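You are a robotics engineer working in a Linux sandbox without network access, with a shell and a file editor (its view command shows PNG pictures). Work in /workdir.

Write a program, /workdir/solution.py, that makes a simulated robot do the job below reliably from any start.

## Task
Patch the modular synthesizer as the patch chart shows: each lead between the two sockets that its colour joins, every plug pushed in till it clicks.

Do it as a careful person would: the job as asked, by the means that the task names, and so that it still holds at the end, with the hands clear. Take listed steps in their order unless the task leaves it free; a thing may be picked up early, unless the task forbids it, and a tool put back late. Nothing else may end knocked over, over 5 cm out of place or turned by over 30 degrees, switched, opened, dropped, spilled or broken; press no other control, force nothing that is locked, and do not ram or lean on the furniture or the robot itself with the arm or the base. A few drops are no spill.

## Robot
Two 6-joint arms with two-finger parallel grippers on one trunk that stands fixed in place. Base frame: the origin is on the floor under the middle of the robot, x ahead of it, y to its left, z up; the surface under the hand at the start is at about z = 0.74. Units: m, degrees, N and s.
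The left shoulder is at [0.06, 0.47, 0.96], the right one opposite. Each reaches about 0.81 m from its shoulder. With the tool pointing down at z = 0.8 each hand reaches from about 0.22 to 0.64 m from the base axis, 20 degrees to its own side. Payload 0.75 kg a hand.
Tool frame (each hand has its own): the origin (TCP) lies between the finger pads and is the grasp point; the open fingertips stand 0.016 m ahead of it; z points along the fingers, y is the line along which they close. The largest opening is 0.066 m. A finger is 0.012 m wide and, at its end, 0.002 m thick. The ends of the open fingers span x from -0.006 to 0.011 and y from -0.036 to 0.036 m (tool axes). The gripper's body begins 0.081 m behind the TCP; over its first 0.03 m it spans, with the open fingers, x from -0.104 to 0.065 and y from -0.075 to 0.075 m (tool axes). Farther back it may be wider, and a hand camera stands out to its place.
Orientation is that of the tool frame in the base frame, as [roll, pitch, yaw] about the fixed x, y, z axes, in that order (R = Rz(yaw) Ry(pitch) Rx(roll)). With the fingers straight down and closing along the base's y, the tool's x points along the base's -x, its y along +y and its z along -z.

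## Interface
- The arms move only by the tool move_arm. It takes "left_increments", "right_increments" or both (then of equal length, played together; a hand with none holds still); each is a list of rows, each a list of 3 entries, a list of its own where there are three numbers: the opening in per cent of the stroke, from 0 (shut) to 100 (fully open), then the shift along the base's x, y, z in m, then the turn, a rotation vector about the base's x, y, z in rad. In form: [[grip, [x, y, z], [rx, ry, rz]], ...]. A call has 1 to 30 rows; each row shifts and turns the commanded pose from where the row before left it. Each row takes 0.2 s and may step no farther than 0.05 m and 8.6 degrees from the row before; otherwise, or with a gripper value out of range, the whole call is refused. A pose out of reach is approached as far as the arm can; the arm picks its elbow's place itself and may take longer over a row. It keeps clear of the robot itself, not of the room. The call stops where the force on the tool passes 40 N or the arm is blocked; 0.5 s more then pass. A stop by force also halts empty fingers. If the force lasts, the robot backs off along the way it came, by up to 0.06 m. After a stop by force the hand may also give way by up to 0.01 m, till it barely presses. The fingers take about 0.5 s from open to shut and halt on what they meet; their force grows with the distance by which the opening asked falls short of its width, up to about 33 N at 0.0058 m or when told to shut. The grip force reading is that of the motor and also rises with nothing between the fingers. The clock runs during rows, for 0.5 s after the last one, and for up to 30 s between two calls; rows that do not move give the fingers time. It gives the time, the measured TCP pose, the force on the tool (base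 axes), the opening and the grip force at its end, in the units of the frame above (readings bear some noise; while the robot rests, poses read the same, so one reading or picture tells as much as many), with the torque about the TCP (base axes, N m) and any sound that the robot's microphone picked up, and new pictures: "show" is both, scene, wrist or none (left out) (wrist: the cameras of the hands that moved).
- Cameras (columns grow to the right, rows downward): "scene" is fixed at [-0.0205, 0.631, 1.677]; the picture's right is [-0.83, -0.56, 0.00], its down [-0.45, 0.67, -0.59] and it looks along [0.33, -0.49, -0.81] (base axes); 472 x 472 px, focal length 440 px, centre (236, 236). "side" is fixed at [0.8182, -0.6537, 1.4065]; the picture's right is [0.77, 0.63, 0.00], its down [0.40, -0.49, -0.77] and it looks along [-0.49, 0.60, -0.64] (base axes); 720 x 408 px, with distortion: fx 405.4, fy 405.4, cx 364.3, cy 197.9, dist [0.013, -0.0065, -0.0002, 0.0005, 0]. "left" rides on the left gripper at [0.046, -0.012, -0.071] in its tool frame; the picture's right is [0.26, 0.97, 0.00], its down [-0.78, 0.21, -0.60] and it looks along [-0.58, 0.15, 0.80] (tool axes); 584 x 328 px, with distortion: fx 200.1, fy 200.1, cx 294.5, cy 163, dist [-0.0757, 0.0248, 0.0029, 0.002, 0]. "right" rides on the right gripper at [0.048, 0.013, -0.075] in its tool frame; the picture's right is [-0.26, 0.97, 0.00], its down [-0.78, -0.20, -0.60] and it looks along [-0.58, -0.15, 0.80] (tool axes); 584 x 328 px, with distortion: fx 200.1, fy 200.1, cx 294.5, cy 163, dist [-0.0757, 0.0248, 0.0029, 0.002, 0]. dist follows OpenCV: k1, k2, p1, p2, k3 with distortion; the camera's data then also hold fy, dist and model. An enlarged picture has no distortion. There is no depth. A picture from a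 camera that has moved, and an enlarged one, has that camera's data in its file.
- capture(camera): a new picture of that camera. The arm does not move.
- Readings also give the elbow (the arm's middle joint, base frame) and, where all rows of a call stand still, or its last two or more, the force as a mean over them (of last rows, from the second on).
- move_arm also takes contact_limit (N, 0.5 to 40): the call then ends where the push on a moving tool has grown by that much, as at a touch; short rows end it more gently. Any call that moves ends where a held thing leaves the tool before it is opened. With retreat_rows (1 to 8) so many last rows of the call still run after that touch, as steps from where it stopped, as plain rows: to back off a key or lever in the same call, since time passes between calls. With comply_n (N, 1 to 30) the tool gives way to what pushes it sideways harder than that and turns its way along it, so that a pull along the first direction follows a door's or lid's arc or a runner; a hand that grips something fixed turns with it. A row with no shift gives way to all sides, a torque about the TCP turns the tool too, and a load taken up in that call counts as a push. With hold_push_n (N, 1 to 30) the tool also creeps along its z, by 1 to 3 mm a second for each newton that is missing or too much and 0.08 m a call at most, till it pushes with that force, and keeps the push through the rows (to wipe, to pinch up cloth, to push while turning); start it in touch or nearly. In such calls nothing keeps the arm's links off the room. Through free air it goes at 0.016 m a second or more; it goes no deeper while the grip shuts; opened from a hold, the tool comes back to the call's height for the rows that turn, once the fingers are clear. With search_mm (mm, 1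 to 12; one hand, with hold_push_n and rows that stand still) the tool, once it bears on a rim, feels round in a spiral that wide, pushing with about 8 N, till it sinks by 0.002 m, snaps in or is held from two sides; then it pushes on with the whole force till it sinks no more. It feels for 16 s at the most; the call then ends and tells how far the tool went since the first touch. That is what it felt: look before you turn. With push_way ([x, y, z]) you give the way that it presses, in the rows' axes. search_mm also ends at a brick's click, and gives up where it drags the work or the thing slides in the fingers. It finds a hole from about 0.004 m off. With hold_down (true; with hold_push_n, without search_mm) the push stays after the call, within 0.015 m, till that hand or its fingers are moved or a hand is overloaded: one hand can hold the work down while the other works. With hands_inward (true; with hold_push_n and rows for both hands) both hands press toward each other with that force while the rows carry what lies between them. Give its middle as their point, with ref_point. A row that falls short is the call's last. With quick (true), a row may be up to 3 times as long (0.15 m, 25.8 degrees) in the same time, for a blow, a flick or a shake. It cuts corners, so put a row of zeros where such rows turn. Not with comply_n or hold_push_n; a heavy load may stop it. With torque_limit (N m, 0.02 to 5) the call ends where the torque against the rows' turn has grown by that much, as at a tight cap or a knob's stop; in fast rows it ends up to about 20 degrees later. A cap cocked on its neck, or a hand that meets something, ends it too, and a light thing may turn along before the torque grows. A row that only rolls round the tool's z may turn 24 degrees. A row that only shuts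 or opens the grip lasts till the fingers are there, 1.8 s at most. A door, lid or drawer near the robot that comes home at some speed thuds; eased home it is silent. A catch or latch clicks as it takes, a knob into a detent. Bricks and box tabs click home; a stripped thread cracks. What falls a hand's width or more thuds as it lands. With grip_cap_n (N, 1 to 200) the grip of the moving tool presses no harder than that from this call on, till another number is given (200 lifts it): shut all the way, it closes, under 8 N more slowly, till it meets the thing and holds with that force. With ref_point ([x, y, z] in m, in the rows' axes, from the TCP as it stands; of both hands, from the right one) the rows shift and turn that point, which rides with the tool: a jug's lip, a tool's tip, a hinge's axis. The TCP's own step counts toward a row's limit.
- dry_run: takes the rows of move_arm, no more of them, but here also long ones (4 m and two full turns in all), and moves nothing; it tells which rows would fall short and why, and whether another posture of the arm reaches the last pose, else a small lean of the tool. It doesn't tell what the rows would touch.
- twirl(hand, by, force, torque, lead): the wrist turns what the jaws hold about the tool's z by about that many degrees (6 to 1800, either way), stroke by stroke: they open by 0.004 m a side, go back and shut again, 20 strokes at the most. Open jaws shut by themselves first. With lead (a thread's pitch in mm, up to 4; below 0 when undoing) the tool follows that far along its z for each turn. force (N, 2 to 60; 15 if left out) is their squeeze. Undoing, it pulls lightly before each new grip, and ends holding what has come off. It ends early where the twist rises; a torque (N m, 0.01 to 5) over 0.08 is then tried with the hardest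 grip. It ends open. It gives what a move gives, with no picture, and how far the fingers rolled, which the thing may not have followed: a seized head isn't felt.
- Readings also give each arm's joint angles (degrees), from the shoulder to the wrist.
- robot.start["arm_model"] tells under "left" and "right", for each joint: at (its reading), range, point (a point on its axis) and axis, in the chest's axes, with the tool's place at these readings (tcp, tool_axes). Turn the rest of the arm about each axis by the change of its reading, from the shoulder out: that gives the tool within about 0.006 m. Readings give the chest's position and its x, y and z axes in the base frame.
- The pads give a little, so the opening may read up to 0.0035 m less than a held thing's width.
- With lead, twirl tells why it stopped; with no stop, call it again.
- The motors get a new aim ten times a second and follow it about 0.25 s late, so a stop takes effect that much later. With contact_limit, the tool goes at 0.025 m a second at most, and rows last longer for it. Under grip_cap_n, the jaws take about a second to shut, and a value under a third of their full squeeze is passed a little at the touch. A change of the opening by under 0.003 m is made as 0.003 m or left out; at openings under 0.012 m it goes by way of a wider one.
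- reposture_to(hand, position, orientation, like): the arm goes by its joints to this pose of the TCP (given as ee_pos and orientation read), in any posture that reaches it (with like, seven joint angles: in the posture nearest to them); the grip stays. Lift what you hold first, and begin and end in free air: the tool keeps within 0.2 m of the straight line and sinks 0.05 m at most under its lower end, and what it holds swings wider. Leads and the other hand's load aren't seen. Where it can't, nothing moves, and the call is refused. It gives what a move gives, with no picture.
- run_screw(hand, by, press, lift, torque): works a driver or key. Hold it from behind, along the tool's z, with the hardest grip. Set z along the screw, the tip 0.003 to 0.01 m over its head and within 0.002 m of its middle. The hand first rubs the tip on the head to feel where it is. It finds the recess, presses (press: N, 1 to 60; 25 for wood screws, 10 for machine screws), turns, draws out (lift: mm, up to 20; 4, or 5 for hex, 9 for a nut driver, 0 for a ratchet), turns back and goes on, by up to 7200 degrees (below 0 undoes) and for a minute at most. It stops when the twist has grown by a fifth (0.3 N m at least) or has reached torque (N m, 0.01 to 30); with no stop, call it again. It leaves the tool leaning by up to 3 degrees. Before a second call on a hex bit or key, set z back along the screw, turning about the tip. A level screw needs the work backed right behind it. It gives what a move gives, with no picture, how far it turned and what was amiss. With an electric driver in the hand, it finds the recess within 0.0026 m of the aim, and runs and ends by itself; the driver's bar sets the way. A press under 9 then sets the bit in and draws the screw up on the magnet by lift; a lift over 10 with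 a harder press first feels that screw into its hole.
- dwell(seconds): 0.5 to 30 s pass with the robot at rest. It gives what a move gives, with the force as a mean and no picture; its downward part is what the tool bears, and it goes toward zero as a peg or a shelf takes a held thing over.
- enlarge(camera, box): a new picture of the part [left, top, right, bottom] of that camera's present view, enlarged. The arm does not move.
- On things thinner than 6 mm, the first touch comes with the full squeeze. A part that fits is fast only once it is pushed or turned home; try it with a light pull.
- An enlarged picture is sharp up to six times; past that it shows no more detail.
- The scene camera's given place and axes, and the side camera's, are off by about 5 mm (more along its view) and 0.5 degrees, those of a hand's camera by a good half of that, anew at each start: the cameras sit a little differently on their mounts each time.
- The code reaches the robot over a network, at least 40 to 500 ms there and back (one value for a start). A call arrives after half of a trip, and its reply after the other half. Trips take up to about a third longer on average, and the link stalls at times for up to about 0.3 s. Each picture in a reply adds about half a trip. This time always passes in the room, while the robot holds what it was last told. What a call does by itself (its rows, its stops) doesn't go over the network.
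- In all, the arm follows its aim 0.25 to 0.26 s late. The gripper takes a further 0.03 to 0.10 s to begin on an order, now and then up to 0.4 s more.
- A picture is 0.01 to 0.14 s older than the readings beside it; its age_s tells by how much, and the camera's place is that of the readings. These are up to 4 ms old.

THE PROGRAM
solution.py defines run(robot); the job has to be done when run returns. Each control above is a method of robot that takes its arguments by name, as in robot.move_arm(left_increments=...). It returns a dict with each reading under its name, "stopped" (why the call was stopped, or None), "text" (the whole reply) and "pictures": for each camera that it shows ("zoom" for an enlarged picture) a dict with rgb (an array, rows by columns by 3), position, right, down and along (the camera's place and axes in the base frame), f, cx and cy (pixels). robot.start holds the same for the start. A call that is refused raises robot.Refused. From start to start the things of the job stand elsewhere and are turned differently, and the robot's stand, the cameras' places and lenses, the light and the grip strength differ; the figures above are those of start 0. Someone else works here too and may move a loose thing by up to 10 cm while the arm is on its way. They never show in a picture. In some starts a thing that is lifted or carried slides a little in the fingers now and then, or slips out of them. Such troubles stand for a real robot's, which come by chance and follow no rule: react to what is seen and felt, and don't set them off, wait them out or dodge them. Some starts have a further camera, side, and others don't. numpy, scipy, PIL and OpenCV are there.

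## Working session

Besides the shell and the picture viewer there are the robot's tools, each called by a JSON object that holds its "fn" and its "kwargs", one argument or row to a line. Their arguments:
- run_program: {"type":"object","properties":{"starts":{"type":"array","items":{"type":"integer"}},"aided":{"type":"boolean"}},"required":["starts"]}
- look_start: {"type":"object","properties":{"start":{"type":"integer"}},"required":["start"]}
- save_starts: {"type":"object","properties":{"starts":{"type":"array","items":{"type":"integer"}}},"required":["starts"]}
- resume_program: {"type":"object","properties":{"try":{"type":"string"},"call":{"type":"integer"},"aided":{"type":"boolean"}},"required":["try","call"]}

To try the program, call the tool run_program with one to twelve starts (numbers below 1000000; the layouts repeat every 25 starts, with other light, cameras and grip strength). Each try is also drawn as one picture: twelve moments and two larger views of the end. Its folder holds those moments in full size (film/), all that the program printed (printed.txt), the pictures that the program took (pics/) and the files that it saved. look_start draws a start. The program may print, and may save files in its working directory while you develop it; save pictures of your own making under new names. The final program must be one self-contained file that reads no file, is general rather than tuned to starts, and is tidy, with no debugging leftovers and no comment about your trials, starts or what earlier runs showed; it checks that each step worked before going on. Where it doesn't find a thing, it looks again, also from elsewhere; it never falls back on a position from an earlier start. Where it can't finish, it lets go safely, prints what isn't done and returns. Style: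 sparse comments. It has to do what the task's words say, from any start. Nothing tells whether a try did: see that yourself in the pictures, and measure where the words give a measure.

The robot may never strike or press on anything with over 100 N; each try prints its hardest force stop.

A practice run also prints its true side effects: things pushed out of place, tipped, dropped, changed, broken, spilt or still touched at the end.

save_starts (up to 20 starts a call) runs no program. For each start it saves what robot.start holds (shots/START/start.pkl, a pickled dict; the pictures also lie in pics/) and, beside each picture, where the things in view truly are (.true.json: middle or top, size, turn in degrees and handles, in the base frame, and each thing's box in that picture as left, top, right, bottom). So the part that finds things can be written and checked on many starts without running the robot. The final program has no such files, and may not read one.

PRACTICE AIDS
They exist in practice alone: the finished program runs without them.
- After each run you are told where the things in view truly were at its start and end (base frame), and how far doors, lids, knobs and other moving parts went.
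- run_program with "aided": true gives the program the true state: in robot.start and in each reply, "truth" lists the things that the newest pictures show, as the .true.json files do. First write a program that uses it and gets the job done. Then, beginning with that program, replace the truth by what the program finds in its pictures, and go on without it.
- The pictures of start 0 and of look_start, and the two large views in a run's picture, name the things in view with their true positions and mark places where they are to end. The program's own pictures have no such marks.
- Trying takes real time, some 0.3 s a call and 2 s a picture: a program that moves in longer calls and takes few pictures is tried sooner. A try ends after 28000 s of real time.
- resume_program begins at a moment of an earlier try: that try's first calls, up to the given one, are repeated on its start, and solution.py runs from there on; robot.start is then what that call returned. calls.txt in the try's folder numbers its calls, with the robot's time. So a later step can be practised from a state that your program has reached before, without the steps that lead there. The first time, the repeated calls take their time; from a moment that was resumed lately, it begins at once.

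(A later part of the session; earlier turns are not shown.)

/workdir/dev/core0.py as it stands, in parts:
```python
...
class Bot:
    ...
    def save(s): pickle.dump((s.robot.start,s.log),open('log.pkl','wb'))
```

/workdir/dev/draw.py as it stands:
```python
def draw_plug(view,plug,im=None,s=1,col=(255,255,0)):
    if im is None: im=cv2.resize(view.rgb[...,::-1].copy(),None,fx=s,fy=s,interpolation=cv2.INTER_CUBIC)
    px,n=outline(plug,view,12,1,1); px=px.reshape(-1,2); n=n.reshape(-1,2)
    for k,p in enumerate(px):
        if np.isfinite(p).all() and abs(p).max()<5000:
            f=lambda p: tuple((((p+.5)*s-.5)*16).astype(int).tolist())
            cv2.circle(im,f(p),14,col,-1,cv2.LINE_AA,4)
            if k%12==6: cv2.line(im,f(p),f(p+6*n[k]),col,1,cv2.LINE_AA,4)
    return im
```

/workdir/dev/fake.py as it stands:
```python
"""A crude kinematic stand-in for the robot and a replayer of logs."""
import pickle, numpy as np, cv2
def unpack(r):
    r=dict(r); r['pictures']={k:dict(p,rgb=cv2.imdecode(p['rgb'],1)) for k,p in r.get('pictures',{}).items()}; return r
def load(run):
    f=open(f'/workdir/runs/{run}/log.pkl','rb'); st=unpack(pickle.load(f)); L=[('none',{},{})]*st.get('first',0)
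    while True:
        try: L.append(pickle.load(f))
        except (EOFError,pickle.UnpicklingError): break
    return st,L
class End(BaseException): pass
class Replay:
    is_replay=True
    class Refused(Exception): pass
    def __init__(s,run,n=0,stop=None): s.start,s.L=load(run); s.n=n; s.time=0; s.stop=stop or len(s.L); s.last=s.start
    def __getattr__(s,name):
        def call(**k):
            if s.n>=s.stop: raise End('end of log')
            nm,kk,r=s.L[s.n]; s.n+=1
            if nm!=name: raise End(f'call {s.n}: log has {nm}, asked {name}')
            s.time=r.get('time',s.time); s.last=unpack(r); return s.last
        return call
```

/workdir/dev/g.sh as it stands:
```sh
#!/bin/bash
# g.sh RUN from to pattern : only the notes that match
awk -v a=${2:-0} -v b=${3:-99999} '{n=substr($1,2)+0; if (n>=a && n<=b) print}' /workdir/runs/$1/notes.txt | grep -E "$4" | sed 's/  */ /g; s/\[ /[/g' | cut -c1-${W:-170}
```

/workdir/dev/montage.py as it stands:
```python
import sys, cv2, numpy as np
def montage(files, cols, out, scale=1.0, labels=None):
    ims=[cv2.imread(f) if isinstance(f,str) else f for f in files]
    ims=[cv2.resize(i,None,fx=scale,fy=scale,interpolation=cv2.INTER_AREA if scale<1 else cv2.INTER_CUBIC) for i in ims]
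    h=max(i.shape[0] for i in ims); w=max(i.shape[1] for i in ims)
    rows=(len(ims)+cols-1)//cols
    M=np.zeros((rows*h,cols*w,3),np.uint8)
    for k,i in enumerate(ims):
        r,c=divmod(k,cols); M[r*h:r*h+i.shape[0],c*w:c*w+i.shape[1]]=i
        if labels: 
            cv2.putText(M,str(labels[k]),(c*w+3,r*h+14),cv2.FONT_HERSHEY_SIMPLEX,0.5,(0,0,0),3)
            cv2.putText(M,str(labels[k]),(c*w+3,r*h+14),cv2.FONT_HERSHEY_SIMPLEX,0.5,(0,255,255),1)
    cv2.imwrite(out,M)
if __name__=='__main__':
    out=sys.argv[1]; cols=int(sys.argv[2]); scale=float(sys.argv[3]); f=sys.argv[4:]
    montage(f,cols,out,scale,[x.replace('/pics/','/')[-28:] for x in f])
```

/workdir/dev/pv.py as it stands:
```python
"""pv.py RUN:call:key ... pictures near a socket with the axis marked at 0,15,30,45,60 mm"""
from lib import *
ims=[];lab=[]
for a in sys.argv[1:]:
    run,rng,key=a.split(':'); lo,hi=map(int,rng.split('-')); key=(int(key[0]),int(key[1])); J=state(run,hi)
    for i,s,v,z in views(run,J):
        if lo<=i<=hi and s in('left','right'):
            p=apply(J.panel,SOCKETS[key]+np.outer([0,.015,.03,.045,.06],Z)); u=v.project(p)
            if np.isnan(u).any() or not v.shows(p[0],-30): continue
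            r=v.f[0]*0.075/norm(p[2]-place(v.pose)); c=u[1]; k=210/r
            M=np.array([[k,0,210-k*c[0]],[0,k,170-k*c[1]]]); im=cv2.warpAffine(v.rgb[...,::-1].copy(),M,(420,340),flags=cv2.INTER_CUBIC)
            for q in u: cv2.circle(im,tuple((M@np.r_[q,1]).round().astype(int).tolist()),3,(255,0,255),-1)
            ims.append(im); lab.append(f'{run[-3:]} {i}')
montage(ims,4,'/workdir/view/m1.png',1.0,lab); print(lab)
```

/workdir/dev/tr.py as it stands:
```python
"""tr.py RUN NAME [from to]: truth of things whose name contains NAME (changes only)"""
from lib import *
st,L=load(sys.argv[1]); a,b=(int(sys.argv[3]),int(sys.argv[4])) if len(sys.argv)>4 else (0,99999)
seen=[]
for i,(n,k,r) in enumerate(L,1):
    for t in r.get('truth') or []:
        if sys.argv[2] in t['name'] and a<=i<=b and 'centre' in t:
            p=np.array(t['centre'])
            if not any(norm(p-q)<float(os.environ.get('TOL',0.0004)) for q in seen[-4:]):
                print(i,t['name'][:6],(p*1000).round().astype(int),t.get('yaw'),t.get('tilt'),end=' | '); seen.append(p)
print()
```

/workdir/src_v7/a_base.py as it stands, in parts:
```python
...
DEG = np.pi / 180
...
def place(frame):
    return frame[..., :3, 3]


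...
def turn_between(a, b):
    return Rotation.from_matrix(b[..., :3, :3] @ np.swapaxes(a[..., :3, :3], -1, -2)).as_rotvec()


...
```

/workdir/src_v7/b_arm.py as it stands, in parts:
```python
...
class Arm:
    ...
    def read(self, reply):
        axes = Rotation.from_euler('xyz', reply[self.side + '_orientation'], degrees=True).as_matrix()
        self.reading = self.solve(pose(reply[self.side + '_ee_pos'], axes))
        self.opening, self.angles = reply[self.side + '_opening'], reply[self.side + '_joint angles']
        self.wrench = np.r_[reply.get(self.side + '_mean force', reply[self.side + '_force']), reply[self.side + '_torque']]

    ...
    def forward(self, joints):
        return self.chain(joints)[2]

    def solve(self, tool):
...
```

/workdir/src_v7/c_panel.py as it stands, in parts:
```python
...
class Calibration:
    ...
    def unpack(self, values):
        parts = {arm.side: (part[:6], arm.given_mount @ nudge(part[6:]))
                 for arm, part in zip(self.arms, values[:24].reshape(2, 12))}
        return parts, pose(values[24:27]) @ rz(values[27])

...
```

```bash
cd /workdir/dev; W=120 ./g.sh 028_start138 366 458 'ring |down|press|stalled|in hand|cable' | awk 'NR<=22 || NR>=62'; export OMP_NUM_THREADS=1; python3 tr.py 028_start138 "green synthesizer plug" 368 460 | tr '|' '\n' | awk '$5+0<900 && $5+0>780' | tr '\n' '|' | cut -c1-1500; python3 pv.py 028_start138:368-458:22
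```

```text
[367 789s] in hand right [7.57 -0.04 5.77] 30.88 along -0.07 score 1.93 13.60
[370 799s] in hand right [7.57 0.07 6.02] 31.01 along -0.29 score 1.63 13.60
[373 810s] in hand right [7.44 0.02 5.84] 30.75 along -0.05 score 1.55 13.60
[373 810s] ring [-0.09 -0.15 0. ] 0.81666666 tip [5.01 -2.61 5.94]
[375 812s] in hand right [7.21 0.02 5.69] 31.10 along 0.16 score 1.63 13.60
[375 812s] ring [-0.06 -0.69 0. ] 0.8333333 tip [3.35 -1.47 8.69]
[378 817s] down [4.2 0.39 29.74] [6.3 10.9 2. ]
[379 820s] press 2.50 [4.29 0.89 29.85] [-0.9 -2.9 6.7] 7
[381 821s] in hand right [7.05 -0. 5.47] 32.31 along 0.35 score 1.58 13.60
[381 821s] ring [0.04 -0.17 0. ] 0.8666667 tip [5.64 1.76 4.51]
[381 821s] stalled [2.69 3.04 -4.51]
[383 824s] in hand right [7.39 -0.04 5.62] 32.21 along 0.05 score 1.65 13.60
[383 824s] ring [0.12 -0.33 0. ] 0.5 tip [8.29 2.96 54.6 ]
[385 831s] in hand right [7.13 -0.02 5.1 ] 32.36 along 0.61 score 1.51 13.60
[385 831s] ring [0.06 -0.52 0. ] 0.8666667 tip [5.17 -1.78 7.17]
[387 833s] in hand right [6.96 0. 4.79] 32.80 along 0.94 score 1.40 13.60
[387 833s] ring [-0.29 -0.39 0. ] 0.8333333 tip [2.11 -1.96 8.25]
[390 838s] down [4.66 0.49 33.69] [1.2 3. 0.3]
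[391 841s] press 2.50 [4.34 1.66 30.72] [1.5 3.8 7.4] 7
[392 844s] press 2.50 [4.54 2.07 30.71] [-1.7 -2.7 8.5] 7
[394 845s] in hand right [6.6 -0.01 4.41] 37.09 along 1.12 score 1.46 13.60
[394 845s] ring [0.08 0.07 0. ] 0.8666667 tip [4.27 1.53 6.11]
[437 925s] in hand right [6.44 0.03 4.44] 41.56 along 0.84 score 1.55 13.60
[437 925s] ring [0.27 0.2 0. ] 1.0 tip [4.6 -0.84 15.99]
[440 930s] down [5.3 2. 37.9] [1.2 2.2 0.2]
[441 933s] press 2.50 [0.3 1.52 30.01] [-0.5 -0.4 5. ] 7
[442 936s] press 2.50 [-0.42 1.91 21.49] [-1. -0.7 6.7] 7
[443 939s] press 7 [0.42 1.91 21.42] [-3.6 -4.7 14.6] 7
[444 942s] press 12 [0.55 1.91 21.42] [-4.1 -6.2 17.9] 7
[445 945s] press 17 [0.52 2.02 21.31] [-4. -6.1 24.6] 7
[446 948s] press 20 [0.7 2.11 21.12] [-4.2 -6. 28.5] 7
[447 951s] press 23 [0.67 2. 21.13] [-7.5 -11.6 28.8] 7
[448 954s] press 25 [0.64 2.11 21.02] [-3.4 -4.2 33.1] 7
368 green  [491 -27 808] -16.0 0 | 371 green  [401 110 857] -162.0 2 | 372 green  [416 111 844] -162.0 2 | 373 green  [491 -27 808] -16.0 0 | 374 green  [414 112 847] -162.0 2 | 376 green  [414 111 838] -162.0 2 | 377 green  [415 112 839] -162.0 1 | 378 green  [415 113 838] -163.0 1 | 379 green  [491 -27 808] -16.0 0 | 379 green  [415 114 838] -163.0 2 | 380 green  [417 115 842] -163.0 2 | 382 green  [419 116 893] -163.0 2 | 384 green  [416 112 845] -164.0 2 | 385 green  [491 -27 808] -16.0 0 | 386 green  [413 112 846] -164.0 1 | 387 green  [413 112 845] -164.0 1 | 388 green  [415 111 838] -164.0 1 | 389 green  [414 112 840] -164.0 1 | 390 green  [491 -27 808] -16.0 0 | 390 green  [416 114 841] -165.0 0 | 391 green  [415 115 838] -165.0 1 | 393 green  [417 117 843] -164.0 2 | 395 green  [418 118 884] -165.0 3 | 396 green  [491 -27 808] -16.0 0 | 397 green  [417 111 844] -165.0 1 | 399 green  [414 110 845]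 -165.0 2 | 401 green  [414 112 843] -166.0 1 | 402 green  [413 113 845] -166.0 1 | 403 green  [491 -27 808] -16.0 0 | 403 green  [416 115 839] -166.0 1 | 404 green  [416 115 838] -166.0 2 | 405 green  [417 116 838] -166.0 4 | 406 green  [418 118 842] -166.0 4 | 407 green  [491 -27 808] -16.0 0 | 408 green  [420 119 884] -166.0 5 | 410 green  [415 111 846] -166.0 1 | 412 green  [415 112 845] -167.0 1 | 414 green  [416 113 846] -167.0 1 | 415 green  [491 -27 808] -16.0 0 | 415 green  [415 115 847] -167.0 1 | 416 green  [415 116 838] -167.0 1 | 417 green  [416 116 838] -167.0 1
['138 369', '138 370', '138 373', '138 375', '138 381', '138 383', '138 385', '138 387', '138 394', '138 396', '138 398', '138 400', '138 407', '138 409', '138 411', '138 413', '138 419', '138 421', '138 423', '138 425', '138 431', '138 433', '138 435', '138 437', '138 455', '138 457']
```

View /workdir/view/m1.png

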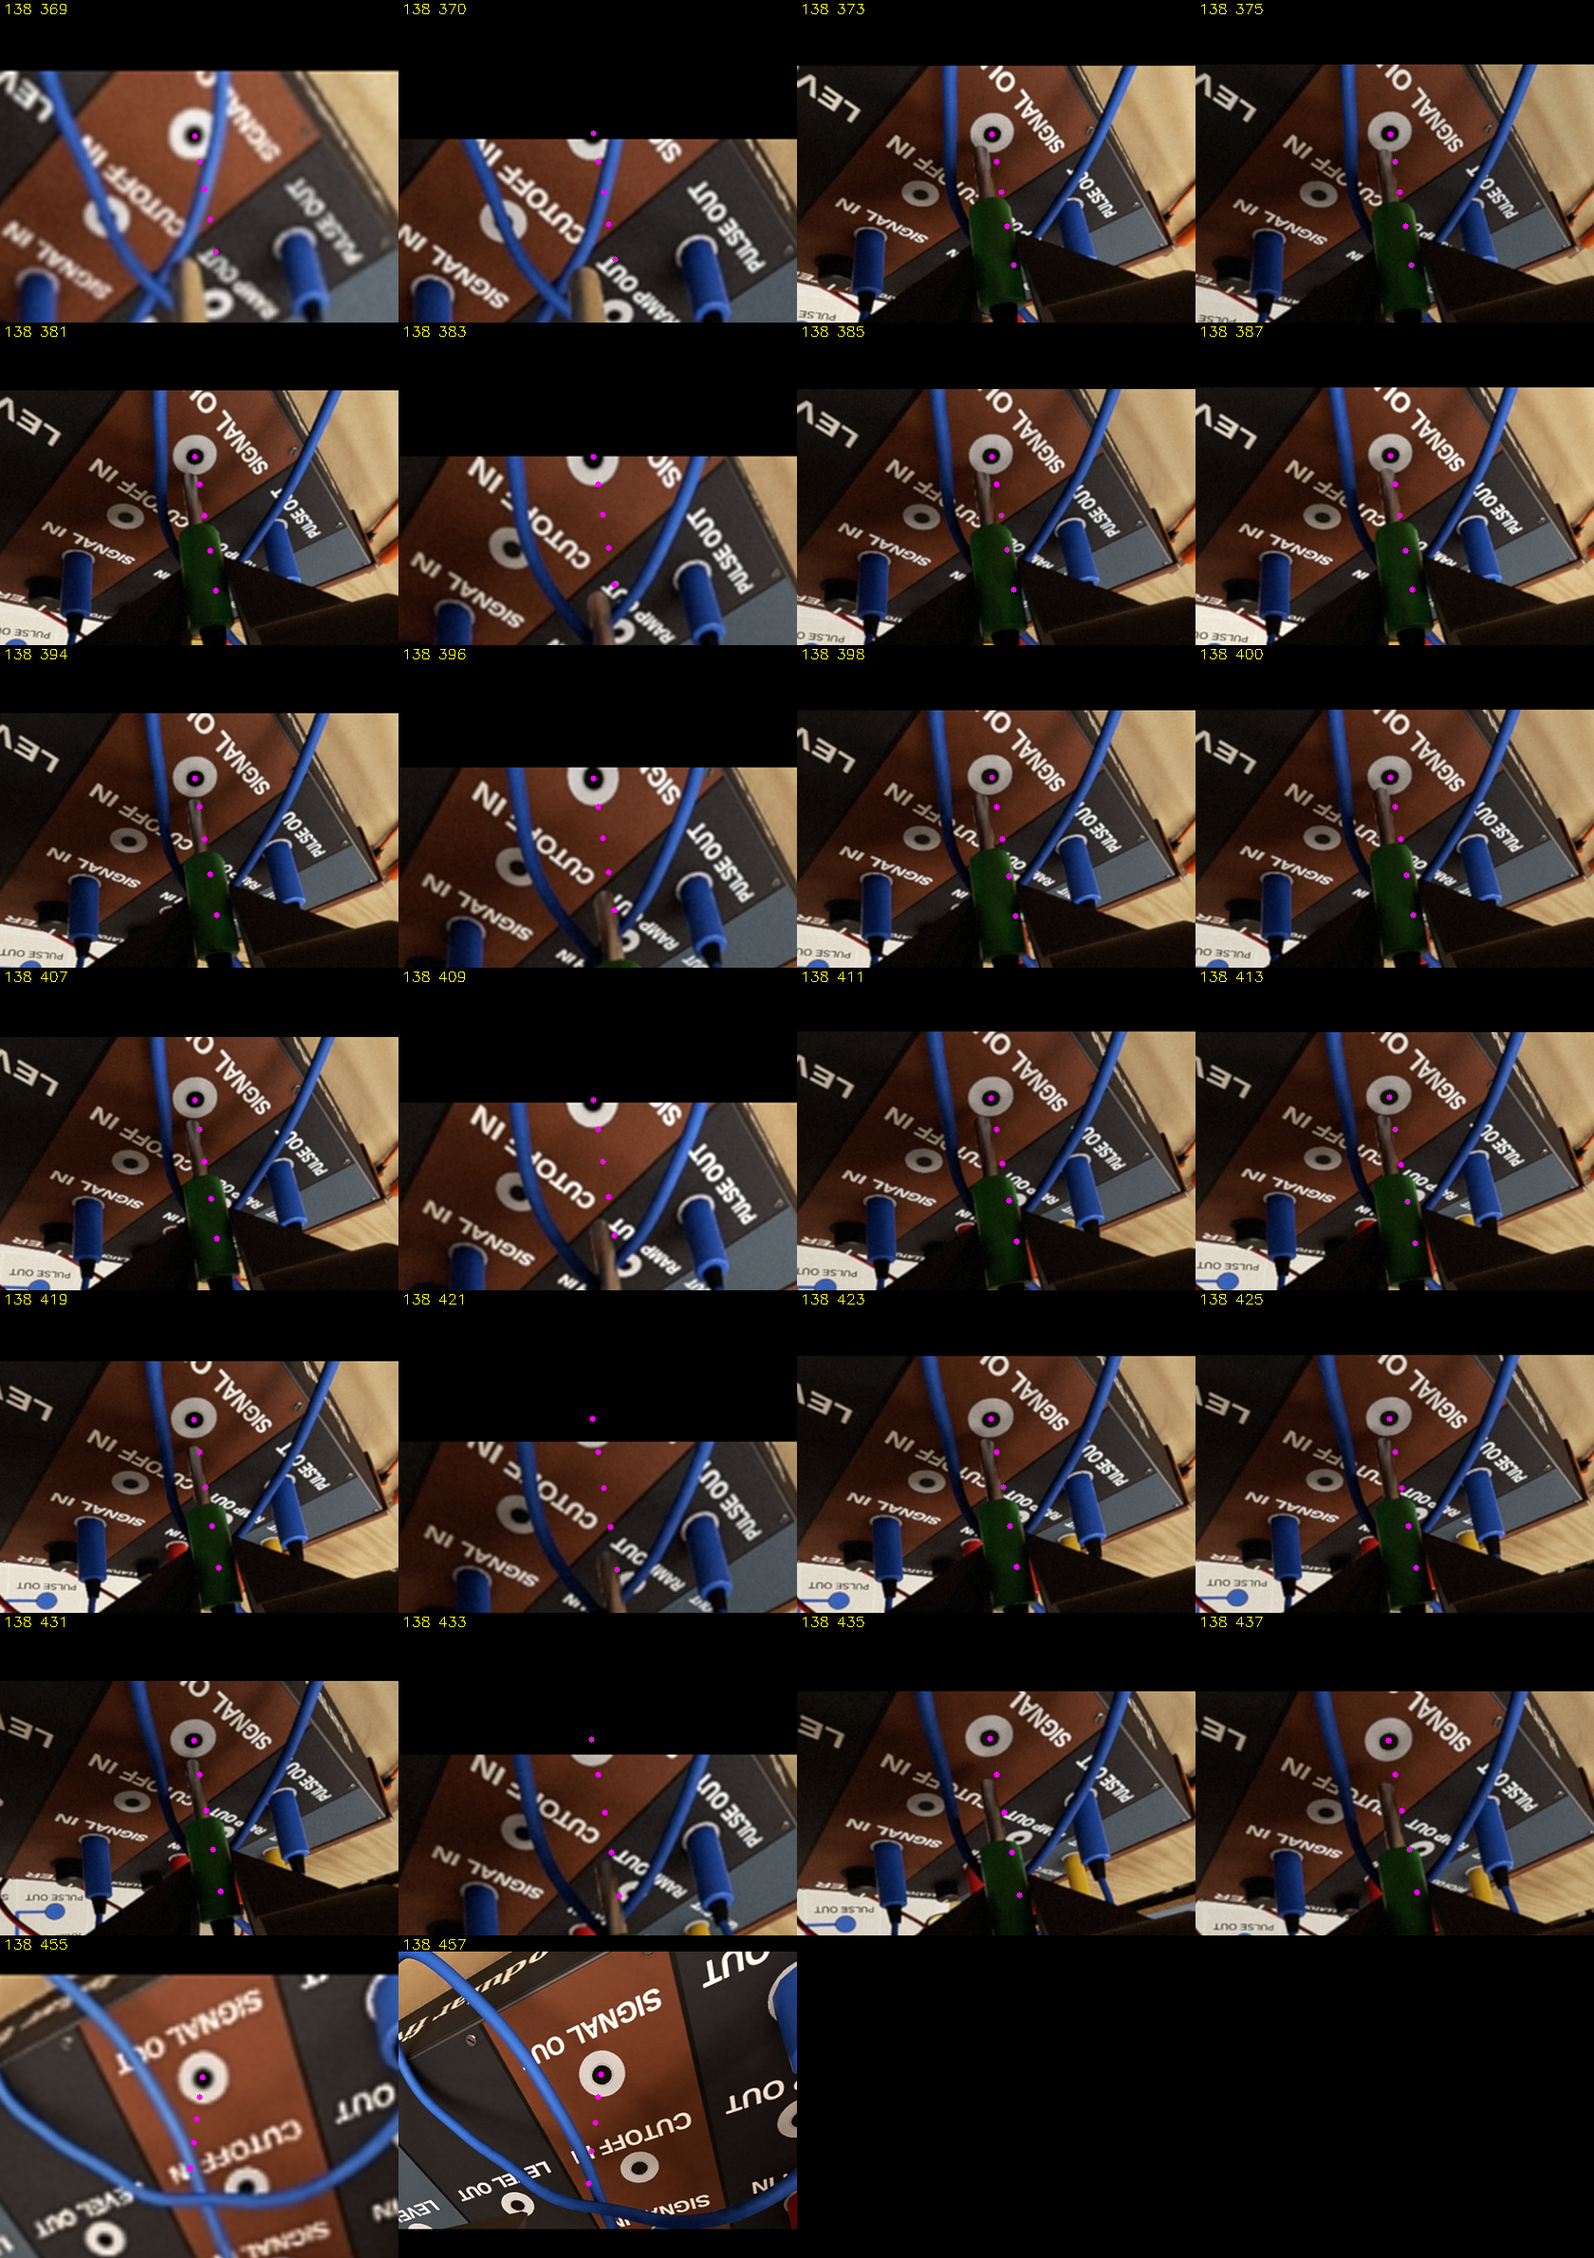

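```bash
cd /workdir/dev; W=150 ./g.sh 028_start138 364 404 'miss|insert plan'; echo; W=150 ./g.sh 028_start144 462 520 'miss|insert plan|ring |down|press|stalled' | head -60
```

```text
[366 789s] miss left [-0.68 2.02 1.93] [-0.22 -0.07 -0.46 0.36 -0.03 -0.28] [-0.9 1.2 -3.6]
[367 789s] insert plan right (2, 2) [-63.9 25.01] 0.03 [59.06 71.63 29.49 0.1 48. -0.54]
[367 789s] insert plan right (2, 2) [-63.92 25. ] 0.03 [59.06 71.63 29.49 0.11 48. -0.57]
[368 792s] miss left [0.33 0.5 -1.23] [-0.05 0.32 -0.1 -0.06 0.04 0.43] [5.5 -1.3 0.6]
[369 799s] miss right [-2.8 -3.09 -0.33] [0.25 -0.5 1.18 0.1 -0.5 -0. ] [0.3 0.2 2.3]
[372 810s] miss right [3.88 -5.27 7.41] [0.38 -1.9 2.48 0.24 -1.65 0.1 ] [10. 14.4 -1.8]
[374 812s] miss right [2.47 -3.8 5.04] [0.29 -1.18 1.44 0.12 -0.86 0.07] [9.2 14.4 -1.3]
[376 814s] miss right [2.75 -3.87 5.05] [0.26 -1.12 1.32 0.29 -0.86 0.07] [9. 12.3 -2. ]
[377 815s] miss right [1.52 -3.98 4.48] [0.27 -1.15 1.53 0.28 -0.83 -0.09] [9.1 13.5 -1.6]
[378 817s] miss right [-3.55 -3.41 -1.06] [0.22 -0.57 1.57 0.27 -0.75 -0.21] [6.3 10.9 2. ]
[382 824s] miss right [-2.07 -1.76 0.81] [0.04 -1.41 2.81 0.41 -1.31 -0.29] [-0.8 -1.1 1.3]
[384 831s] miss right [2.52 -5.14 7.23] [0.33 -2.06 2.93 0.43 -1.85 -0.23] [9.5 14.3 -1.4]
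[386 833s] miss right [3.06 -2.48 5.35] [0.16 -1.13 1.26 0.21 -0.86 -0.4 ] [9.6 14.3 -2.2]
[388 835s] miss right [2.29 -4.18 4.55] [0.3 -0.97 1.12 0.19 -0.71 0.24] [9.5 12.8 -2.1]
[389 836s] miss right [0.96 -4.04 2.56] [0.29 -0.94 1.56 0.18 -1.28 -0.1 ] [-1.9 -3. -1.9]
[390 838s] miss right [-6.08 -3.66 -4.04] [0.23 -0.47 2.17 0.35 -1.56 -0.49] [1.2 3. 0.3]
[395 848s] miss right [4.03 -0.35 7.98] [0. -1.77 2.04 0.11 -1.08 -0.12] [-1.7 -3.2 -3.2]
[397 855s] miss right [3.25 -5.77 6.16] [0.4 -1.28 1.44 0.39 -0.97 -0.15] [9. 13.8 -1.9]
[399 857s] miss right [4.64 -3.74 4.74] [0.27 -0.96 1.04 0.15 -1.29 0.21] [-1.4 -2.3 -2.3]
[401 859s] miss right [0.14 -2.79 0.23] [0.21 -0.25 0.57 0.07 -0.64 -0.09] [-3.6 -6.6 1.1]
[402 860s] miss right [-2.46 -1.91 -1.88] [0.18 -0.39 1.45 -0.14 -1.37 -0.04] [-4.8 -8. -1.6]
[403 863s] miss right [-5.56 -3.61 -1.67] [0.2 -0.5 1.68 0.55 -0.74 -0.23] [0.2 0.2 2.3]

[462 980s] miss right [-0.9 -8.14 0.38] [0.9 -0.09 0.18 -0.23 -0.13 0.87] [6. 5. -0.6]
[463 980s] ring [-0.14 -0.03 0. ] 1.0 tip [7.81 -3.48 13.84]
[464 982s] miss right [1.01 -5.06 1.01] [0.51 -0.05 -0.14 0.02 -0.01 0.48] [6.7 5.8 -2.2]
[465 982s] ring [-0.3 -0.13 0. ] 0.8666667 tip [3.99 -3.69 12.68]
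[466 984s] miss right [-2.16 -4.96 -1.7 ] [0.5 0.27 -0.11 0.13 0.32 0.53] [1.3 0.6 3. ]
[467 985s] miss right [-1.04 -4.28 -0.43] [0.52 0.09 -0.03 -0.3 0.16 0.71] [-2. -4. 2.1]
[468 987s] miss right [-3.89 -4.91 -1.77] [0.52 0.22 0.07 0.11 0.5 0.41] [0.8 -0.6 7.3]
[468 987s] down [5.37 -1.7 30.26] [0.8 -0.6 7.3]
[469 990s] press 2.50 [5.57 -1.71 30.24] [-0.8 -1.1 9.4] 8
[471 991s] ring [-0.17 -0.25 0. ] 0.81666666 tip [7.09 0.99 0.45]
[471 991s] stalled [0.29 0.19 -0.45]
[472 994s] miss right [4.93 0.21 5.05] [0.03 -0.34 -0.67 -0.24 0.52 0.22] [-0.2 -0.2 -4.5]
[473 994s] ring [-0.15 -0.17 0. ] 1.0 tip [5.45 -1.37 43.84]
[474 1001s] miss right [-2.7 -7.42 0.64] [0.82 -0.22 0.43 -0.16 0.05 1.05] [5.5 4.3 -1.1]
[475 1001s] ring [-0.11 0.01 0. ] 1.0 tip [8.01 -1.6 14.54]
[476 1003s] miss right [2.35 -3.83 2.98] [0.36 -0.22 -0.34 0.14 0.36 0.38] [6.1 6.3 -1.6]
[477 1003s] ring [-0.33 -0.13 0. ] 0.85 tip [3.17 -2.77 10.83]
[478 1005s] miss right [-0.72 -3.21 -0.86] [0.34 0.2 -0.2 0.01 0.28 0.31] [-3.9 -4.6 1.7]
[479 1006s] miss right [-1.46 -3.11 -1.29] [0.33 0.22 -0.12 0.02 0.27 0.3 ] [-2.6 -3. 1.3]
[480 1007s] miss right [-2.65 -2.69 -1.61] [0.33 0.21 -0.01 -0.16 0.37 0.48] [-0.5 -1.3 9.3]
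[480 1007s] down [3.11 -0.76 29.57] [-0.5 -1.3 9.3]
[481 1010s] press 2.50 [3.59 -0.35 29.67] [-2.3 -3.7 8.1] 8
[483 1012s] ring [-0.37 -0.32 0. ] 0.7991864 tip [2.84 -0.04 0.18]
[483 1012s] stalled [0.11 0.07 -0.18]
[484 1014s] miss right [3.87 0.78 3.96] [0.07 -0.25 -0.53 -0.65 0.41 0.94] [-0.6 0.8 -4.1]
[485 1014s] ring [0.07 0.2 0. ] 1.0 tip [0.47 -2.27 45.16]
[486 1021s] miss right [-1.67 -7.54 0.74] [0.89 -0.2 0.34 -0.47 -0.06 1.1 ] [5.3 4.2 -0.3]
[487 1021s] ring [-0.04 -0.11 0. ] 1.0 tip [7.7 -1.79 14.02]
[488 1023s] miss right [2.96 -4.7 2.11] [0.51 0.03 -0.75 -0.1 0.71 0.67] [6.1 4.3 -2.5]
[489 1023s] ring [-0.26 -0.09 0. ] 0.85 tip [3.6 -3.92 11.1 ]
[490 1025s] miss right [-2.61 -4.39 -1.76] [0.44 0.34 -0.27 0.19 0.71 0.35] [-1.4 -2.3 2. ]
[491 1027s] miss right [0.27 -3.95 1.54] [0.51 -0.1 -0.22 -0.45 0.54 0.66] [-4.3 -5.3 1. ]
[492 1028s] miss right [-3.78 -4.28 -1.94] [0.47 0.25 0.03 0. 0.51 0.47] [1.6 0.5 7.7]
[492 1028s] down [4.78 -1.34 30.42] [1.6 0.5 7.7]
[493 1031s] press 2.50 [4.87 -1.26 30.3 ] [-1.8 -1.7 9.2] 8
[495 1033s] ring [-0.18 0.07 0. ] 0.8 tip [4.77 -1.28 0.91]
[495 1033s] stalled [0.57 0.39 -0.91]
[496 1035s] miss right [3.46 0.92 3.98] [0.04 -0.4 -0.23 -0.62 0.15 1. ] [-0.9 0.1 -3.7]
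[497 1035s] ring [-0.29 0.13 0. ] 1.0 tip [3.87 -1.3 45.86]
[498 1042s] miss right [0.07 -7.05 0.94] [0.77 -0.12 0.05 -0.19 0. 0.84] [6.1 5.4 -1.9]
[499 1042s] ring [-0.25 -0.21 0. ] 1.0 tip [6.63 -2.57 12.82]
[500 1044s] miss right [-1.23 -3.94 0.72] [0.38 -0.08 -0.01 0.24 0.45 0.19] [5.1 4.9 -2.8]
[501 1044s] ring [-0.41 -0.1 0. ] 1.0 tip [4.13 -1.43 15.11]
[502 1046s] miss right [-1.5 -3.15 -0.65] [0.39 0.15 -0.15 -0.25 0.48 0.4 ] [1. 0.7 2.5]
[503 1047s] miss right [0.91 -3.22 0.56] [0.38 -0.05 -0.02 -0.27 -0.15 0.48] [-6.2 -5.1 1.3]
[504 1049s] miss right [-2.23 -3.3 -1.28] [0.4 0.08 0.29 -0.27 -0.21 1.06] [0.1 -0.4 6.7]
[504 1049s] down [3.29 -1.4 29.18] [0.1 -0.4 6.7]
[505 1052s] press 2.50 [4.43 -0.54 29.29] [-0.2 -0.6 8.1] 8
[507 1054s] ring [-0.14 -0.19 0. ] 0.7872754 tip [4.31 -0.27 0.28]
[507 1054s] stalled [0.18 0.13 -0.28]
[508 1056s] miss right [3.91 -0.03 3.43] [0.02 -0.29 -0.37 -0.08 0.16 0.12] [-0.4 -0.3 -3.8]
[509 1056s] ring [-0.14 -0.07 0. ] 1.0 tip [2.71 -3.74 45.72]
[510 1063s] miss right [-0.78 -6.82 1.33] [0.76 -0.21 0.16 -0.29 0.19 0.89] [6. 5.5 -2. ]
[511 1063s] ring [-0.18 -0.24 0. ] 1.0 tip [7.27 -0.88 13.1 ]
[512 1065s] miss right [2.87 -4.89 1.15] [0.53 0.02 -0.5 -0.14 0.24 0.87] [-2.1 -3.5 -1.3]
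[513 1065s] ring [0.08 0.04 0. ] 0.8666667 tip [3.35 -4.52 11.72]
[514 1067s] miss right [-0.71 -3.43 0.26] [0.4 -0.02 -0.03 -0.22 0.28 0.21] [-5.3 -5.9 0.1]
[515 1068s] miss right [0.3 -3.73 0.03] [0.42 0.02 -0.04 -0.19 -0.06 0.62] [-2.9 -3.9 0.6]
[516 1070s] miss right [-1.68 -3. -2.41] [0.33 0.32 0.05 -0.15 -0.25 0.72] [-1.8 -2.3 6.5]
[516 1070s] down [2.31 -1.93 29.92] [-1.8 -2.3 6.5]
```

```bash
cd /workdir/dev; export OMP_NUM_THREADS=1; cat lib.py | head -60; cat > m1.py <<'E'
from lib import *
import re,sys
rows=[]
for r in (125,126,127,133,135,136,138,139,140,142,144,145):
    run=f'028_start{r}'; st,L=load(run); arms={s:Arm(unpack(st),s) for s in('left','right')}
    for line in open(f'/workdir/runs/{run}/notes.txt'):
        m=re.match(r'\[(\d+) (\d+)s\]\s+miss (\w+) (.*)',line)
        if not m: continue
        v=np.array(re.findall(r'-?\d+\.?\d*(?:e-?\d+)?',m[4]),float); n=int(m[1]); a=arms[m[3]]; a.read(L[n-1][2])
        rows.append(np.r_[r,n,int(m[2]),a.sign,v,a.reading/DEG])
A=np.array(rows); np.save('miss.npy',A); print(A.shape)
E
python3 m1.py; python3 - <<'E'
import numpy as np
np.set_printoptions(precision=2,suppress=True,linewidth=200)
A=np.load('/workdir/dev/miss.npy'); M=A[:,7:13]; Q=A[:,16:22]
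for lo,hi in ((0,25),(25,30),(30,35),(35,45),(45,60),(60,90),(90,180)):
    k=(Q[:,2]>=lo)&(Q[:,2]<hi); print('elbow',lo,hi,k.sum(),M[k].mean(0),M[k].std(0))
for r in np.unique(A[:,0]):
    for s in (1,-1):
        k=(A[:,0]==r)&(A[:,3]==s)&(Q[:,2]<45); k2=(A[:,0]==r)&(A[:,3]==s)&(Q[:,2]>=45)
        print(int(r),s,k.sum(),M[k].mean(0) if k.any() else '',M[k2].mean(0))
E
```

```text
"""from lib import *: all of src plus the harness, for offline work"""
import glob,sys,os,pickle
sys.path.insert(0,'/workdir/dev')
exec(''.join(open(f).read() for f in sorted(glob.glob('/workdir/src/[a-z]_*.py'))).replace('def run(robot):','def real_run(robot):'))
exec(open('/workdir/dev/harness.py').read())
exec(open('/workdir/dev/draw.py').read())
from fake import load,unpack,Replay,End
from montage import montage
def note(*a):
    if os.environ.get('ECHO'): print(*[('%.2f' % x) if isinstance(x, float) else str(x) for x in a])
def state(run,n=None):
    ns=sorted(int(f.split('_')[-1][:-4]) for f in glob.glob(f'/workdir/runs/{run}/state_*.pkl'))
    n=ns[0] if n is None else max([m for m in ns if m<=n] or ns[:1])
    return restore(f'/workdir/runs/{run}/state_{n}.pkl',None)
def views(run,J=None,first=0):
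    """(call number, arm side, View, zoomed) of all wrist pictures"""
    st,L=load(run); J=J or state(run); cast={}
    for i,(n,k,r) in enumerate(L,1):
        if 'left_ee_pos' in r:
            for a in J.arms: a.read(r)
        for c in('left','right'):
            if c in r.get('pictures',{}) and c not in cast: cast[c]=colour_cast(unpack(r)['pictures'][c]['rgb'])
        if i<first: continue
        for c,p in unpack(r)['pictures'].items():
            side=k['camera'] if c=='zoom' else c
            if side in('left','right'):
                a=getattr(J,side); yield i,side,View(p,a.tool@a.mount,getattr(a,'cast',0) or cast.get(side,0)),c=='zoom'
def true_plug(t):
    d=np.array([np.sin(t['yaw']*DEG),-np.cos(t['yaw']*DEG),0]); 
    return dTraceback (most recent call last):
  File "/workdir/dev/m1.py", line 5, in <module>
    run=f'028_start{r}'; st,L=load(run); arms={s:Arm(unpack(st),s) for s in('left','right')}
                                                     ~~~~~~^^^^
  File "/workdir/dev/fake.py", line 4, in unpack
    r=dict(r); r['pictures']={k:dict(p,rgb=cv2.imdecode(p['rgb'],1)) for k,p in r.get('pictures',{}).items()}; return r
                                           ~~~~~~~~~~~~^^^^^^^^^^^^
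cv2.error: OpenCV(4.12.0) /io/opencv/modules/imgcodecs/src/loadsave.cpp:1268: error: (-215:Assertion failed) buf.checkVector(1, CV_8U) > 0 in function 'imdecode_'

Traceback (most recent call last):
  File "<stdin>", line 3, in <module>
FileNotFoundError: [Errno 2] No such file or directory: '/workdir/dev/miss.npy'
```

```bash
cd /workdir/dev; export OMP_NUM_THREADS=1; sed -i 's/Arm(unpack(st),s)/Arm(st,s)/' m1.py; python3 m1.py; python3 - <<'E'
import numpy as np
np.set_printoptions(precision=2,suppress=True,linewidth=200)
A=np.load('/workdir/dev/miss.npy'); M=A[:,7:13]; Q=A[:,16:22]
for lo,hi in ((0,25),(25,30),(30,35),(35,45),(45,60),(60,90),(90,180)):
    k=(Q[:,2]>=lo)&(Q[:,2]<hi); print('elbow',lo,hi,k.sum(),M[k].mean(0),M[k].std(0))
for r in np.unique(A[:,0]):
    for s in (1,-1):
        k=(A[:,0]==r)&(A[:,3]==s)&(Q[:,2]<45); k2=(A[:,0]==r)&(A[:,3]==s)&(Q[:,2]>=45)
        print(int(r),s,k.sum(),M[k].mean(0) if k.any() else '',M[k2].mean(0))
E
```

```text
(3553, 22)
elbow 0 25 13 [ 0.08 -0.88  1.22  0.05 -0.73  0.04] [0.14 0.79 1.11 0.19 0.56 0.22]
elbow 25 30 57 [ 0.03 -0.34  0.38 -0.03 -0.29  0.04] [0.13 0.69 1.03 0.27 0.65 0.27]
elbow 30 35 209 [-0.01  0.04 -0.14  0.05  0.06 -0.1 ] [0.16 0.57 1.04 0.28 0.69 0.44]
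elbow 35 45 401 [ 0.    0.13 -0.28  0.04  0.14 -0.11] [0.17 0.59 0.97 0.25 0.62 0.49]
elbow 45 60 436 [-0.04 -0.1  -0.    0.08 -0.13 -0.09] [0.19 0.45 0.57 0.27 0.4  0.32]
elbow 60 90 1588 [-0.03 -0.04 -0.08  0.1  -0.05 -0.12] [0.22 0.35 0.43 0.3  0.36 0.39]
elbow 90 180 849 [-0.07 -0.09 -0.01  0.08  0.04 -0.13] [0.27 0.3  0.33 0.34 0.33 0.46]
125 1 17 [-0.1   0.47 -0.53  0.15  0.32  0.02] [-0.24 -0.13  0.28  0.05 -0.3  -0.3 ]
125 -1 22 [-0.12  0.35 -1.02  0.31  0.74 -0.69] [-0.05 -0.27  0.09  0.14 -0.25 -0.08]
126 1 64 [-0.02  0.08 -0.11 -0.04 -0.05  0.02] [-0.05  0.05 -0.1   0.1  -0.02 -0.02]
126 -1 16 [ 0.05  0.06 -0.01 -0.02 -0.17  0.15] [ 0.02  0.12 -0.11  0.06 -0.15 -0.08]
127 1 21 [ 0.    0.06 -0.1   0.09 -0.01  0.13] [-0.06 -0.12  0.01  0.04 -0.07 -0.16]
127 -1 25 [ 0.06  0.59 -1.15 -0.02  0.73 -0.24] [ 0.04 -0.11 -0.14  0.11  0.04  0.03]
133 1 60 [-0.03 -0.39  0.7  -0.06 -0.41  0.1 ] [ 0.01 -0.17  0.23 -0.06 -0.13  0.06]
133 -1 8 [-0.12  0.25 -0.75  0.11  0.34 -0.21] [-0.13  0.05 -0.51  0.23  0.28 -0.38]
135 1 29 [-0.04  0.51 -1.   -0.05  0.39  0.23] [-0.14 -0.13  0.07  0.04 -0.19 -0.24]
135 -1 27 [-0.03  0.48 -0.95  0.14  0.42 -0.6 ] [-0.03 -0.05 -0.22  0.18  0.05 -0.13]
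136 1 16 [ 0.15  0.63 -1.22  0.05  0.65  0.41] [-0.04  0.04 -0.34  0.01  0.14 -0.1 ]
136 -1 30 [-0.16  0.76 -1.48  0.08  0.81 -0.99] [-0.12 -0.04 -0.29  0.31  0.09 -0.42]
138 1 6 [ 0.05  0.23 -0.39  0.01  0.08  0.24] [-0.07  0.08 -0.3   0.09  0.08  0.08]
138 -1 96 [ 0.12 -0.62  0.96  0.15 -0.5  -0.12] [-0.07 -0.42  0.45  0.28 -0.25 -0.33]
139 1 38 [ 0.01  0.05 -0.6  -0.01  0.4  -0.01] [ 0.02 -0.09 -0.33  0.01  0.36  0.07]
139 -1 0  [-0.   -0.09  0.13  0.11 -0.1  -0.1 ]
140 1 20 [-0.06  0.07  0.14  0.14  0.05 -0.07] [-0.05 -0.18  0.11 -0.05 -0.03 -0.13]
140 -1 29 [-0.08 -0.05 -0.37  0.05  0.39 -0.56] [-0.15 -0.28  0.03  0.26  0.02 -0.26]
142 1 46 [ 0.04 -0.02 -0.06 -0.04 -0.15  0.07] [ 0.01 -0.07  0.04 -0.03 -0.17 -0.03]
142 -1 5 [ 0.02 -0.03  0.01  0.07 -0.16 -0.11] [-0.13  0.01 -0.11  0.21  0.   -0.29]
144 1 25 [-0.05 -0.11  0.34  0.08 -0.26 -0.15] [ 0.02 -0.19  0.36  0.05 -0.3  -0.09]
144 -1 19 [ 0.19  0.37 -0.64 -0.25  0.48  0.08] [ 0.18 -0.08 -0.11  0.04  0.21  0.24]
145 1 27 [-0.05  0.18 -0.38 -0.03  0.3   0.3 ] [-0.05 -0.09 -0.01 -0.02  0.01 -0.09]
145 -1 34 [-0.01 -0.08  0.2   0.09 -0.25 -0.07] [-0.08 -0.09 -0.01  0.19 -0.09 -0.19]
```

```bash
cd /workdir/dev; export OMP_NUM_THREADS=1; cat > m2.py <<'E'
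from lib import *
A=np.load('miss.npy'); allr=[];allm=[]
st,L=load('028_start125'); arms={1:Arm(st,'left'),-1:Arm(st,'right')}
for r in np.unique(A[:,0]):
    for s in (1,-1):
        k=(A[:,0]==r)&(A[:,3]==s); a=arms[s]; q=A[k,16:22]*DEG; M=A[k,7:13]*DEG
        t0=a.forward(q); t1=a.forward(q+M)
        d=np.c_[(place(t1)-place(t0))*1000,turn_between(t0,t1)/DEG]; T=A[k,2]; th=np.percentile(T,[0,33,66,100])
        print(int(r),s,*[np.median(d[(T>=x)&(T<=y)],0).round(1) for x,y in zip(th,th[1:])])
        m=np.median(d,0); t2=t1.copy(); t2[:,:3,3]-=m[:3]/1000; t2[:,:3,:3]=Rotation.from_rotvec(-m[3:]*DEG).as_matrix()@t2[:,:3,:3]
        allr.append(np.c_[(a.solve(t2)-q)/DEG,q[:,2]/DEG]); allm.append(M/DEG)
R=np.vstack(allr); M=np.vstack(allm)
for lo,hi in((0,35),(35,50),(50,180)):
    k=(R[:,6]>=lo)&(R[:,6]<hi); print(lo,hi,M[k].std(0),R[k,:6].std(0),R[k,:6].mean(0))
E
python3 m2.py
```

```text
125 1 [-0.6 -0.8  0.3 -0.2 -0.1  0. ] [-1.3 -1.6 -0.4 -0.  -0.   0. ] [-1.6 -1.4 -1.4 -0.  -0.1  0. ]
125 -1 [ 0.6  0.1  1.8  0.2 -0.1 -0. ] [-0.6  0.5  2.   0.2 -0.2 -0.1] [ 0.3  0.1  2.   0.5 -0.2  0. ]
126 1 [ 0.2 -0.4 -0.2 -0.1 -0.1 -0. ] [ 0.3 -0.5 -0.3  0.  -0.  -0.1] [ 0.2 -0.7 -1.  -0.1  0.  -0. ]
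126 -1 [ 0.5  0.6  0.2  0.1 -0.1 -0. ] [ 0.2  0.9 -0.4  0.1 -0.   0.2] [ 1.1  0.9 -0.3  0.1 -0.1  0.1]
127 1 [ 0.2 -0.3  0.5 -0.1 -0.2 -0. ] [-0.3 -0.4  0.7 -0.1 -0.1  0. ] [-0.1 -0.2  0.8  0.  -0.1  0.2]
127 -1 [ 0.1  0.4  1.2  0.2 -0.1 -0. ] [ 0.1  0.9  1.5  0.2 -0.1 -0.1] [-0.1  1.4  1.5  0.3 -0.  -0. ]
133 1 [-0.3  0.6 -0.2 -0.1  0.   0.1] [-0.5  0.5  0.3 -0.1 -0.1 -0. ] [-1.4 -0.4  0.4 -0.  -0.1 -0. ]
133 -1 [ 0.9  0.2  1.6  0.1 -0.1  0.1] [ 1.8  0.   2.9  0.1 -0.   0. ] [ 1.6  0.6  3.1  0.1 -0.1 -0. ]
135 1 [ 0.4 -1.3  0.4 -0.1 -0.1  0.1] [-0.4 -1.1  1.  -0.1 -0.2  0.1] [-0.5 -1.4  0.1 -0.1 -0.2  0.1]
135 -1 [ 0.1  0.3  0.6  0.2 -0.1  0. ] [ 0.2  0.6  0.2  0.2 -0.1 -0.1] [ 1.2  1.4  3.   0.2 -0.1  0.1]
136 1 [ 1.  -0.6  1.2 -0.1 -0.1  0. ] [ 0.9 -0.7  1.3  0.  -0.1 -0. ] [ 1.3 -1.   1.8 -0.1 -0.1  0.1]
136 -1 [ 1.   0.4  1.1  0.2 -0.1  0.1] [ 1.1  1.   1.6  0.  -0.1  0.1] [ 1.6  0.3  2.   0.1 -0.1  0.2]
138 1 [ 0.9 -0.5  0.8 -0.1 -0.1 -0. ] [ 1.3 -0.8  0.8  0.1 -0.1 -0.2] [ 1.4 -1.1  1.  -0.  -0.2 -0.3]
138 -1 [-0.3 -0.4  0.9  0.2 -0.2  0.1] [-2.7  0.2  2.   0.4 -0.1  0.2] [-2.5 -0.4  0.6  0.3 -0.1  0.2]
139 1 [ 0.3  0.   0.8 -0.1 -0.2 -0. ] [ 0.3 -0.3  2.3 -0.  -0.  -0. ] [ 0.5 -0.6  2.7  0.1 -0.  -0.1]
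139 -1 [-0.5 -0.3  0.5  0.1 -0.1  0.1] [-0.6  0.3  0.1  0.  -0.1  0.1] [-0.7  0.2 -0.1  0.1 -0.1 -0.1]
140 1 [-0.7  0.6  0.6 -0.1 -0.1  0. ] [-0.8 -0.4  1.1 -0.1 -0.   0.1] [-0.3 -1.   0.9 -0.1  0.1  0.1]
140 -1 [ 0.1 -0.6  1.6  0.2 -0.1  0.1] [-0.  -0.5  2.8  0.2 -0.1 -0. ] [ 0.4 -0.3  2.7  0.1 -0.1 -0. ]
142 1 [ 0.2 -0.1  1.4 -0.2 -0.2 -0. ] [ 0.4 -0.3  0.9 -0.1 -0.2  0. ] [ 0.4 -0.5 -0.7 -0.1 -0.1  0.1]
142 -1 [-0.1 -0.1  1.1  0.1 -0.1  0. ] [ 0.9  0.   0.9  0.1 -0.1  0. ] [ 1.   0.1  0.2  0.2  0.  -0. ]
144 1 [-0.2 -0.   0.9 -0.2 -0.1  0. ] [-0.7  0.1 -0.5 -0.1 -0.1  0.1] [-0.4  0.7 -0.6 -0.   0.   0.1]
144 -1 [0.1 0.1 1.1 0.2 0.  0. ] [-0.9  1.2  1.4  0.1  0.  -0. ] [-2.6  1.9  0.8  0.   0.1 -0. ]
145 1 [-0.1 -0.9  0.5 -0.1 -0.1 -0.1] [ 0.3 -0.6  0.1  0.  -0.   0. ] [-1.1 -0.4  0.9 -0.1 -0.   0.1]
145 -1 [ 0.3  0.2  0.7  0.1 -0.1  0.1] [ 0.4 -0.   0.5  0.2 -0.  -0.1] [ 0.6 -0.5 -0.8  0.1 -0.1 -0. ]
0 35 [0.16 0.65 1.09 0.28 0.7  0.4 ] [0.14 0.51 0.81 0.26 0.58 0.39] [ 0.01  0.05 -0.12  0.    0.1  -0.03]
35 50 [0.17 0.57 0.92 0.25 0.61 0.45] [0.15 0.48 0.7  0.24 0.52 0.42] [ 0.01  0.13 -0.17  0.03  0.11 -0.07]
50 180 [0.23 0.35 0.41 0.31 0.36 0.41] [0.21 0.32 0.35 0.3  0.32 0.38] [-0.01 -0.02  0.01  0.03 -0.02 -0.04]
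```

```bash
cd /workdir/dev; sed -n '20,23p' ../runs/028_start138/calls.txt | cut -c1-400; python3 - <<'E'
from lib import *
A=np.load('miss.npy')
for r,s in ((138,-1),(144,-1),(125,1),(135,-1),(136,1),(133,-1),(139,1)):
    st,L=load(f'028_start{r}'); side='left' if s>0 else 'right'
    acc=np.zeros((2,3)); out=[]
    for i,(n,k,rep) in enumerate(L,1):
        rows=k.get(side+'_increments')
        if rows:
            d=np.array([x[1] for x in rows]); acc[0]+=(d-d.round(4)).sum(0)*1000; acc[1]+=(d-d.round(5)).sum(0)*1000
        if i in (len(L)//6,len(L)//2,5*len(L)//6): out.append(acc[0].round(1).copy())
    print(r,s,*out)
E
```

```text
20 69.7 s move_arm
21 72.3 s move_arm
22 79.3 s move_arm
23 80.5 s move_arm
138 -1 [-0.6 -0.4  0.4] [-1.9 -1.   0.6] [-3.6 -1.6  0.3]
144 -1 [-0.3  0.3  0.8] [-1.5  0.7  1.4] [-2.4  2.2  1.1]
125 1 [-1.2 -0.3 -0.2] [-2.4 -1.7 -1. ] [-2.  -1.2 -2.1]
135 -1 [ 0.   0.4 -0.1] [ 0.3  0.6 -0.4] [1.6 1.3 1.2]
136 1 [ 0.2 -0.4  0.9] [ 1.  -1.3  0.5] [ 1.4 -1.3  0.6]
133 -1 [0.5 0.1 0.6] [ 1.2 -0.7  1.2] [1.5 0.2 1.2]
139 1 [-0.  -0.3  0.6] [ 1.  -0.5  2.2] [ 1.1 -0.7  3.1]
```

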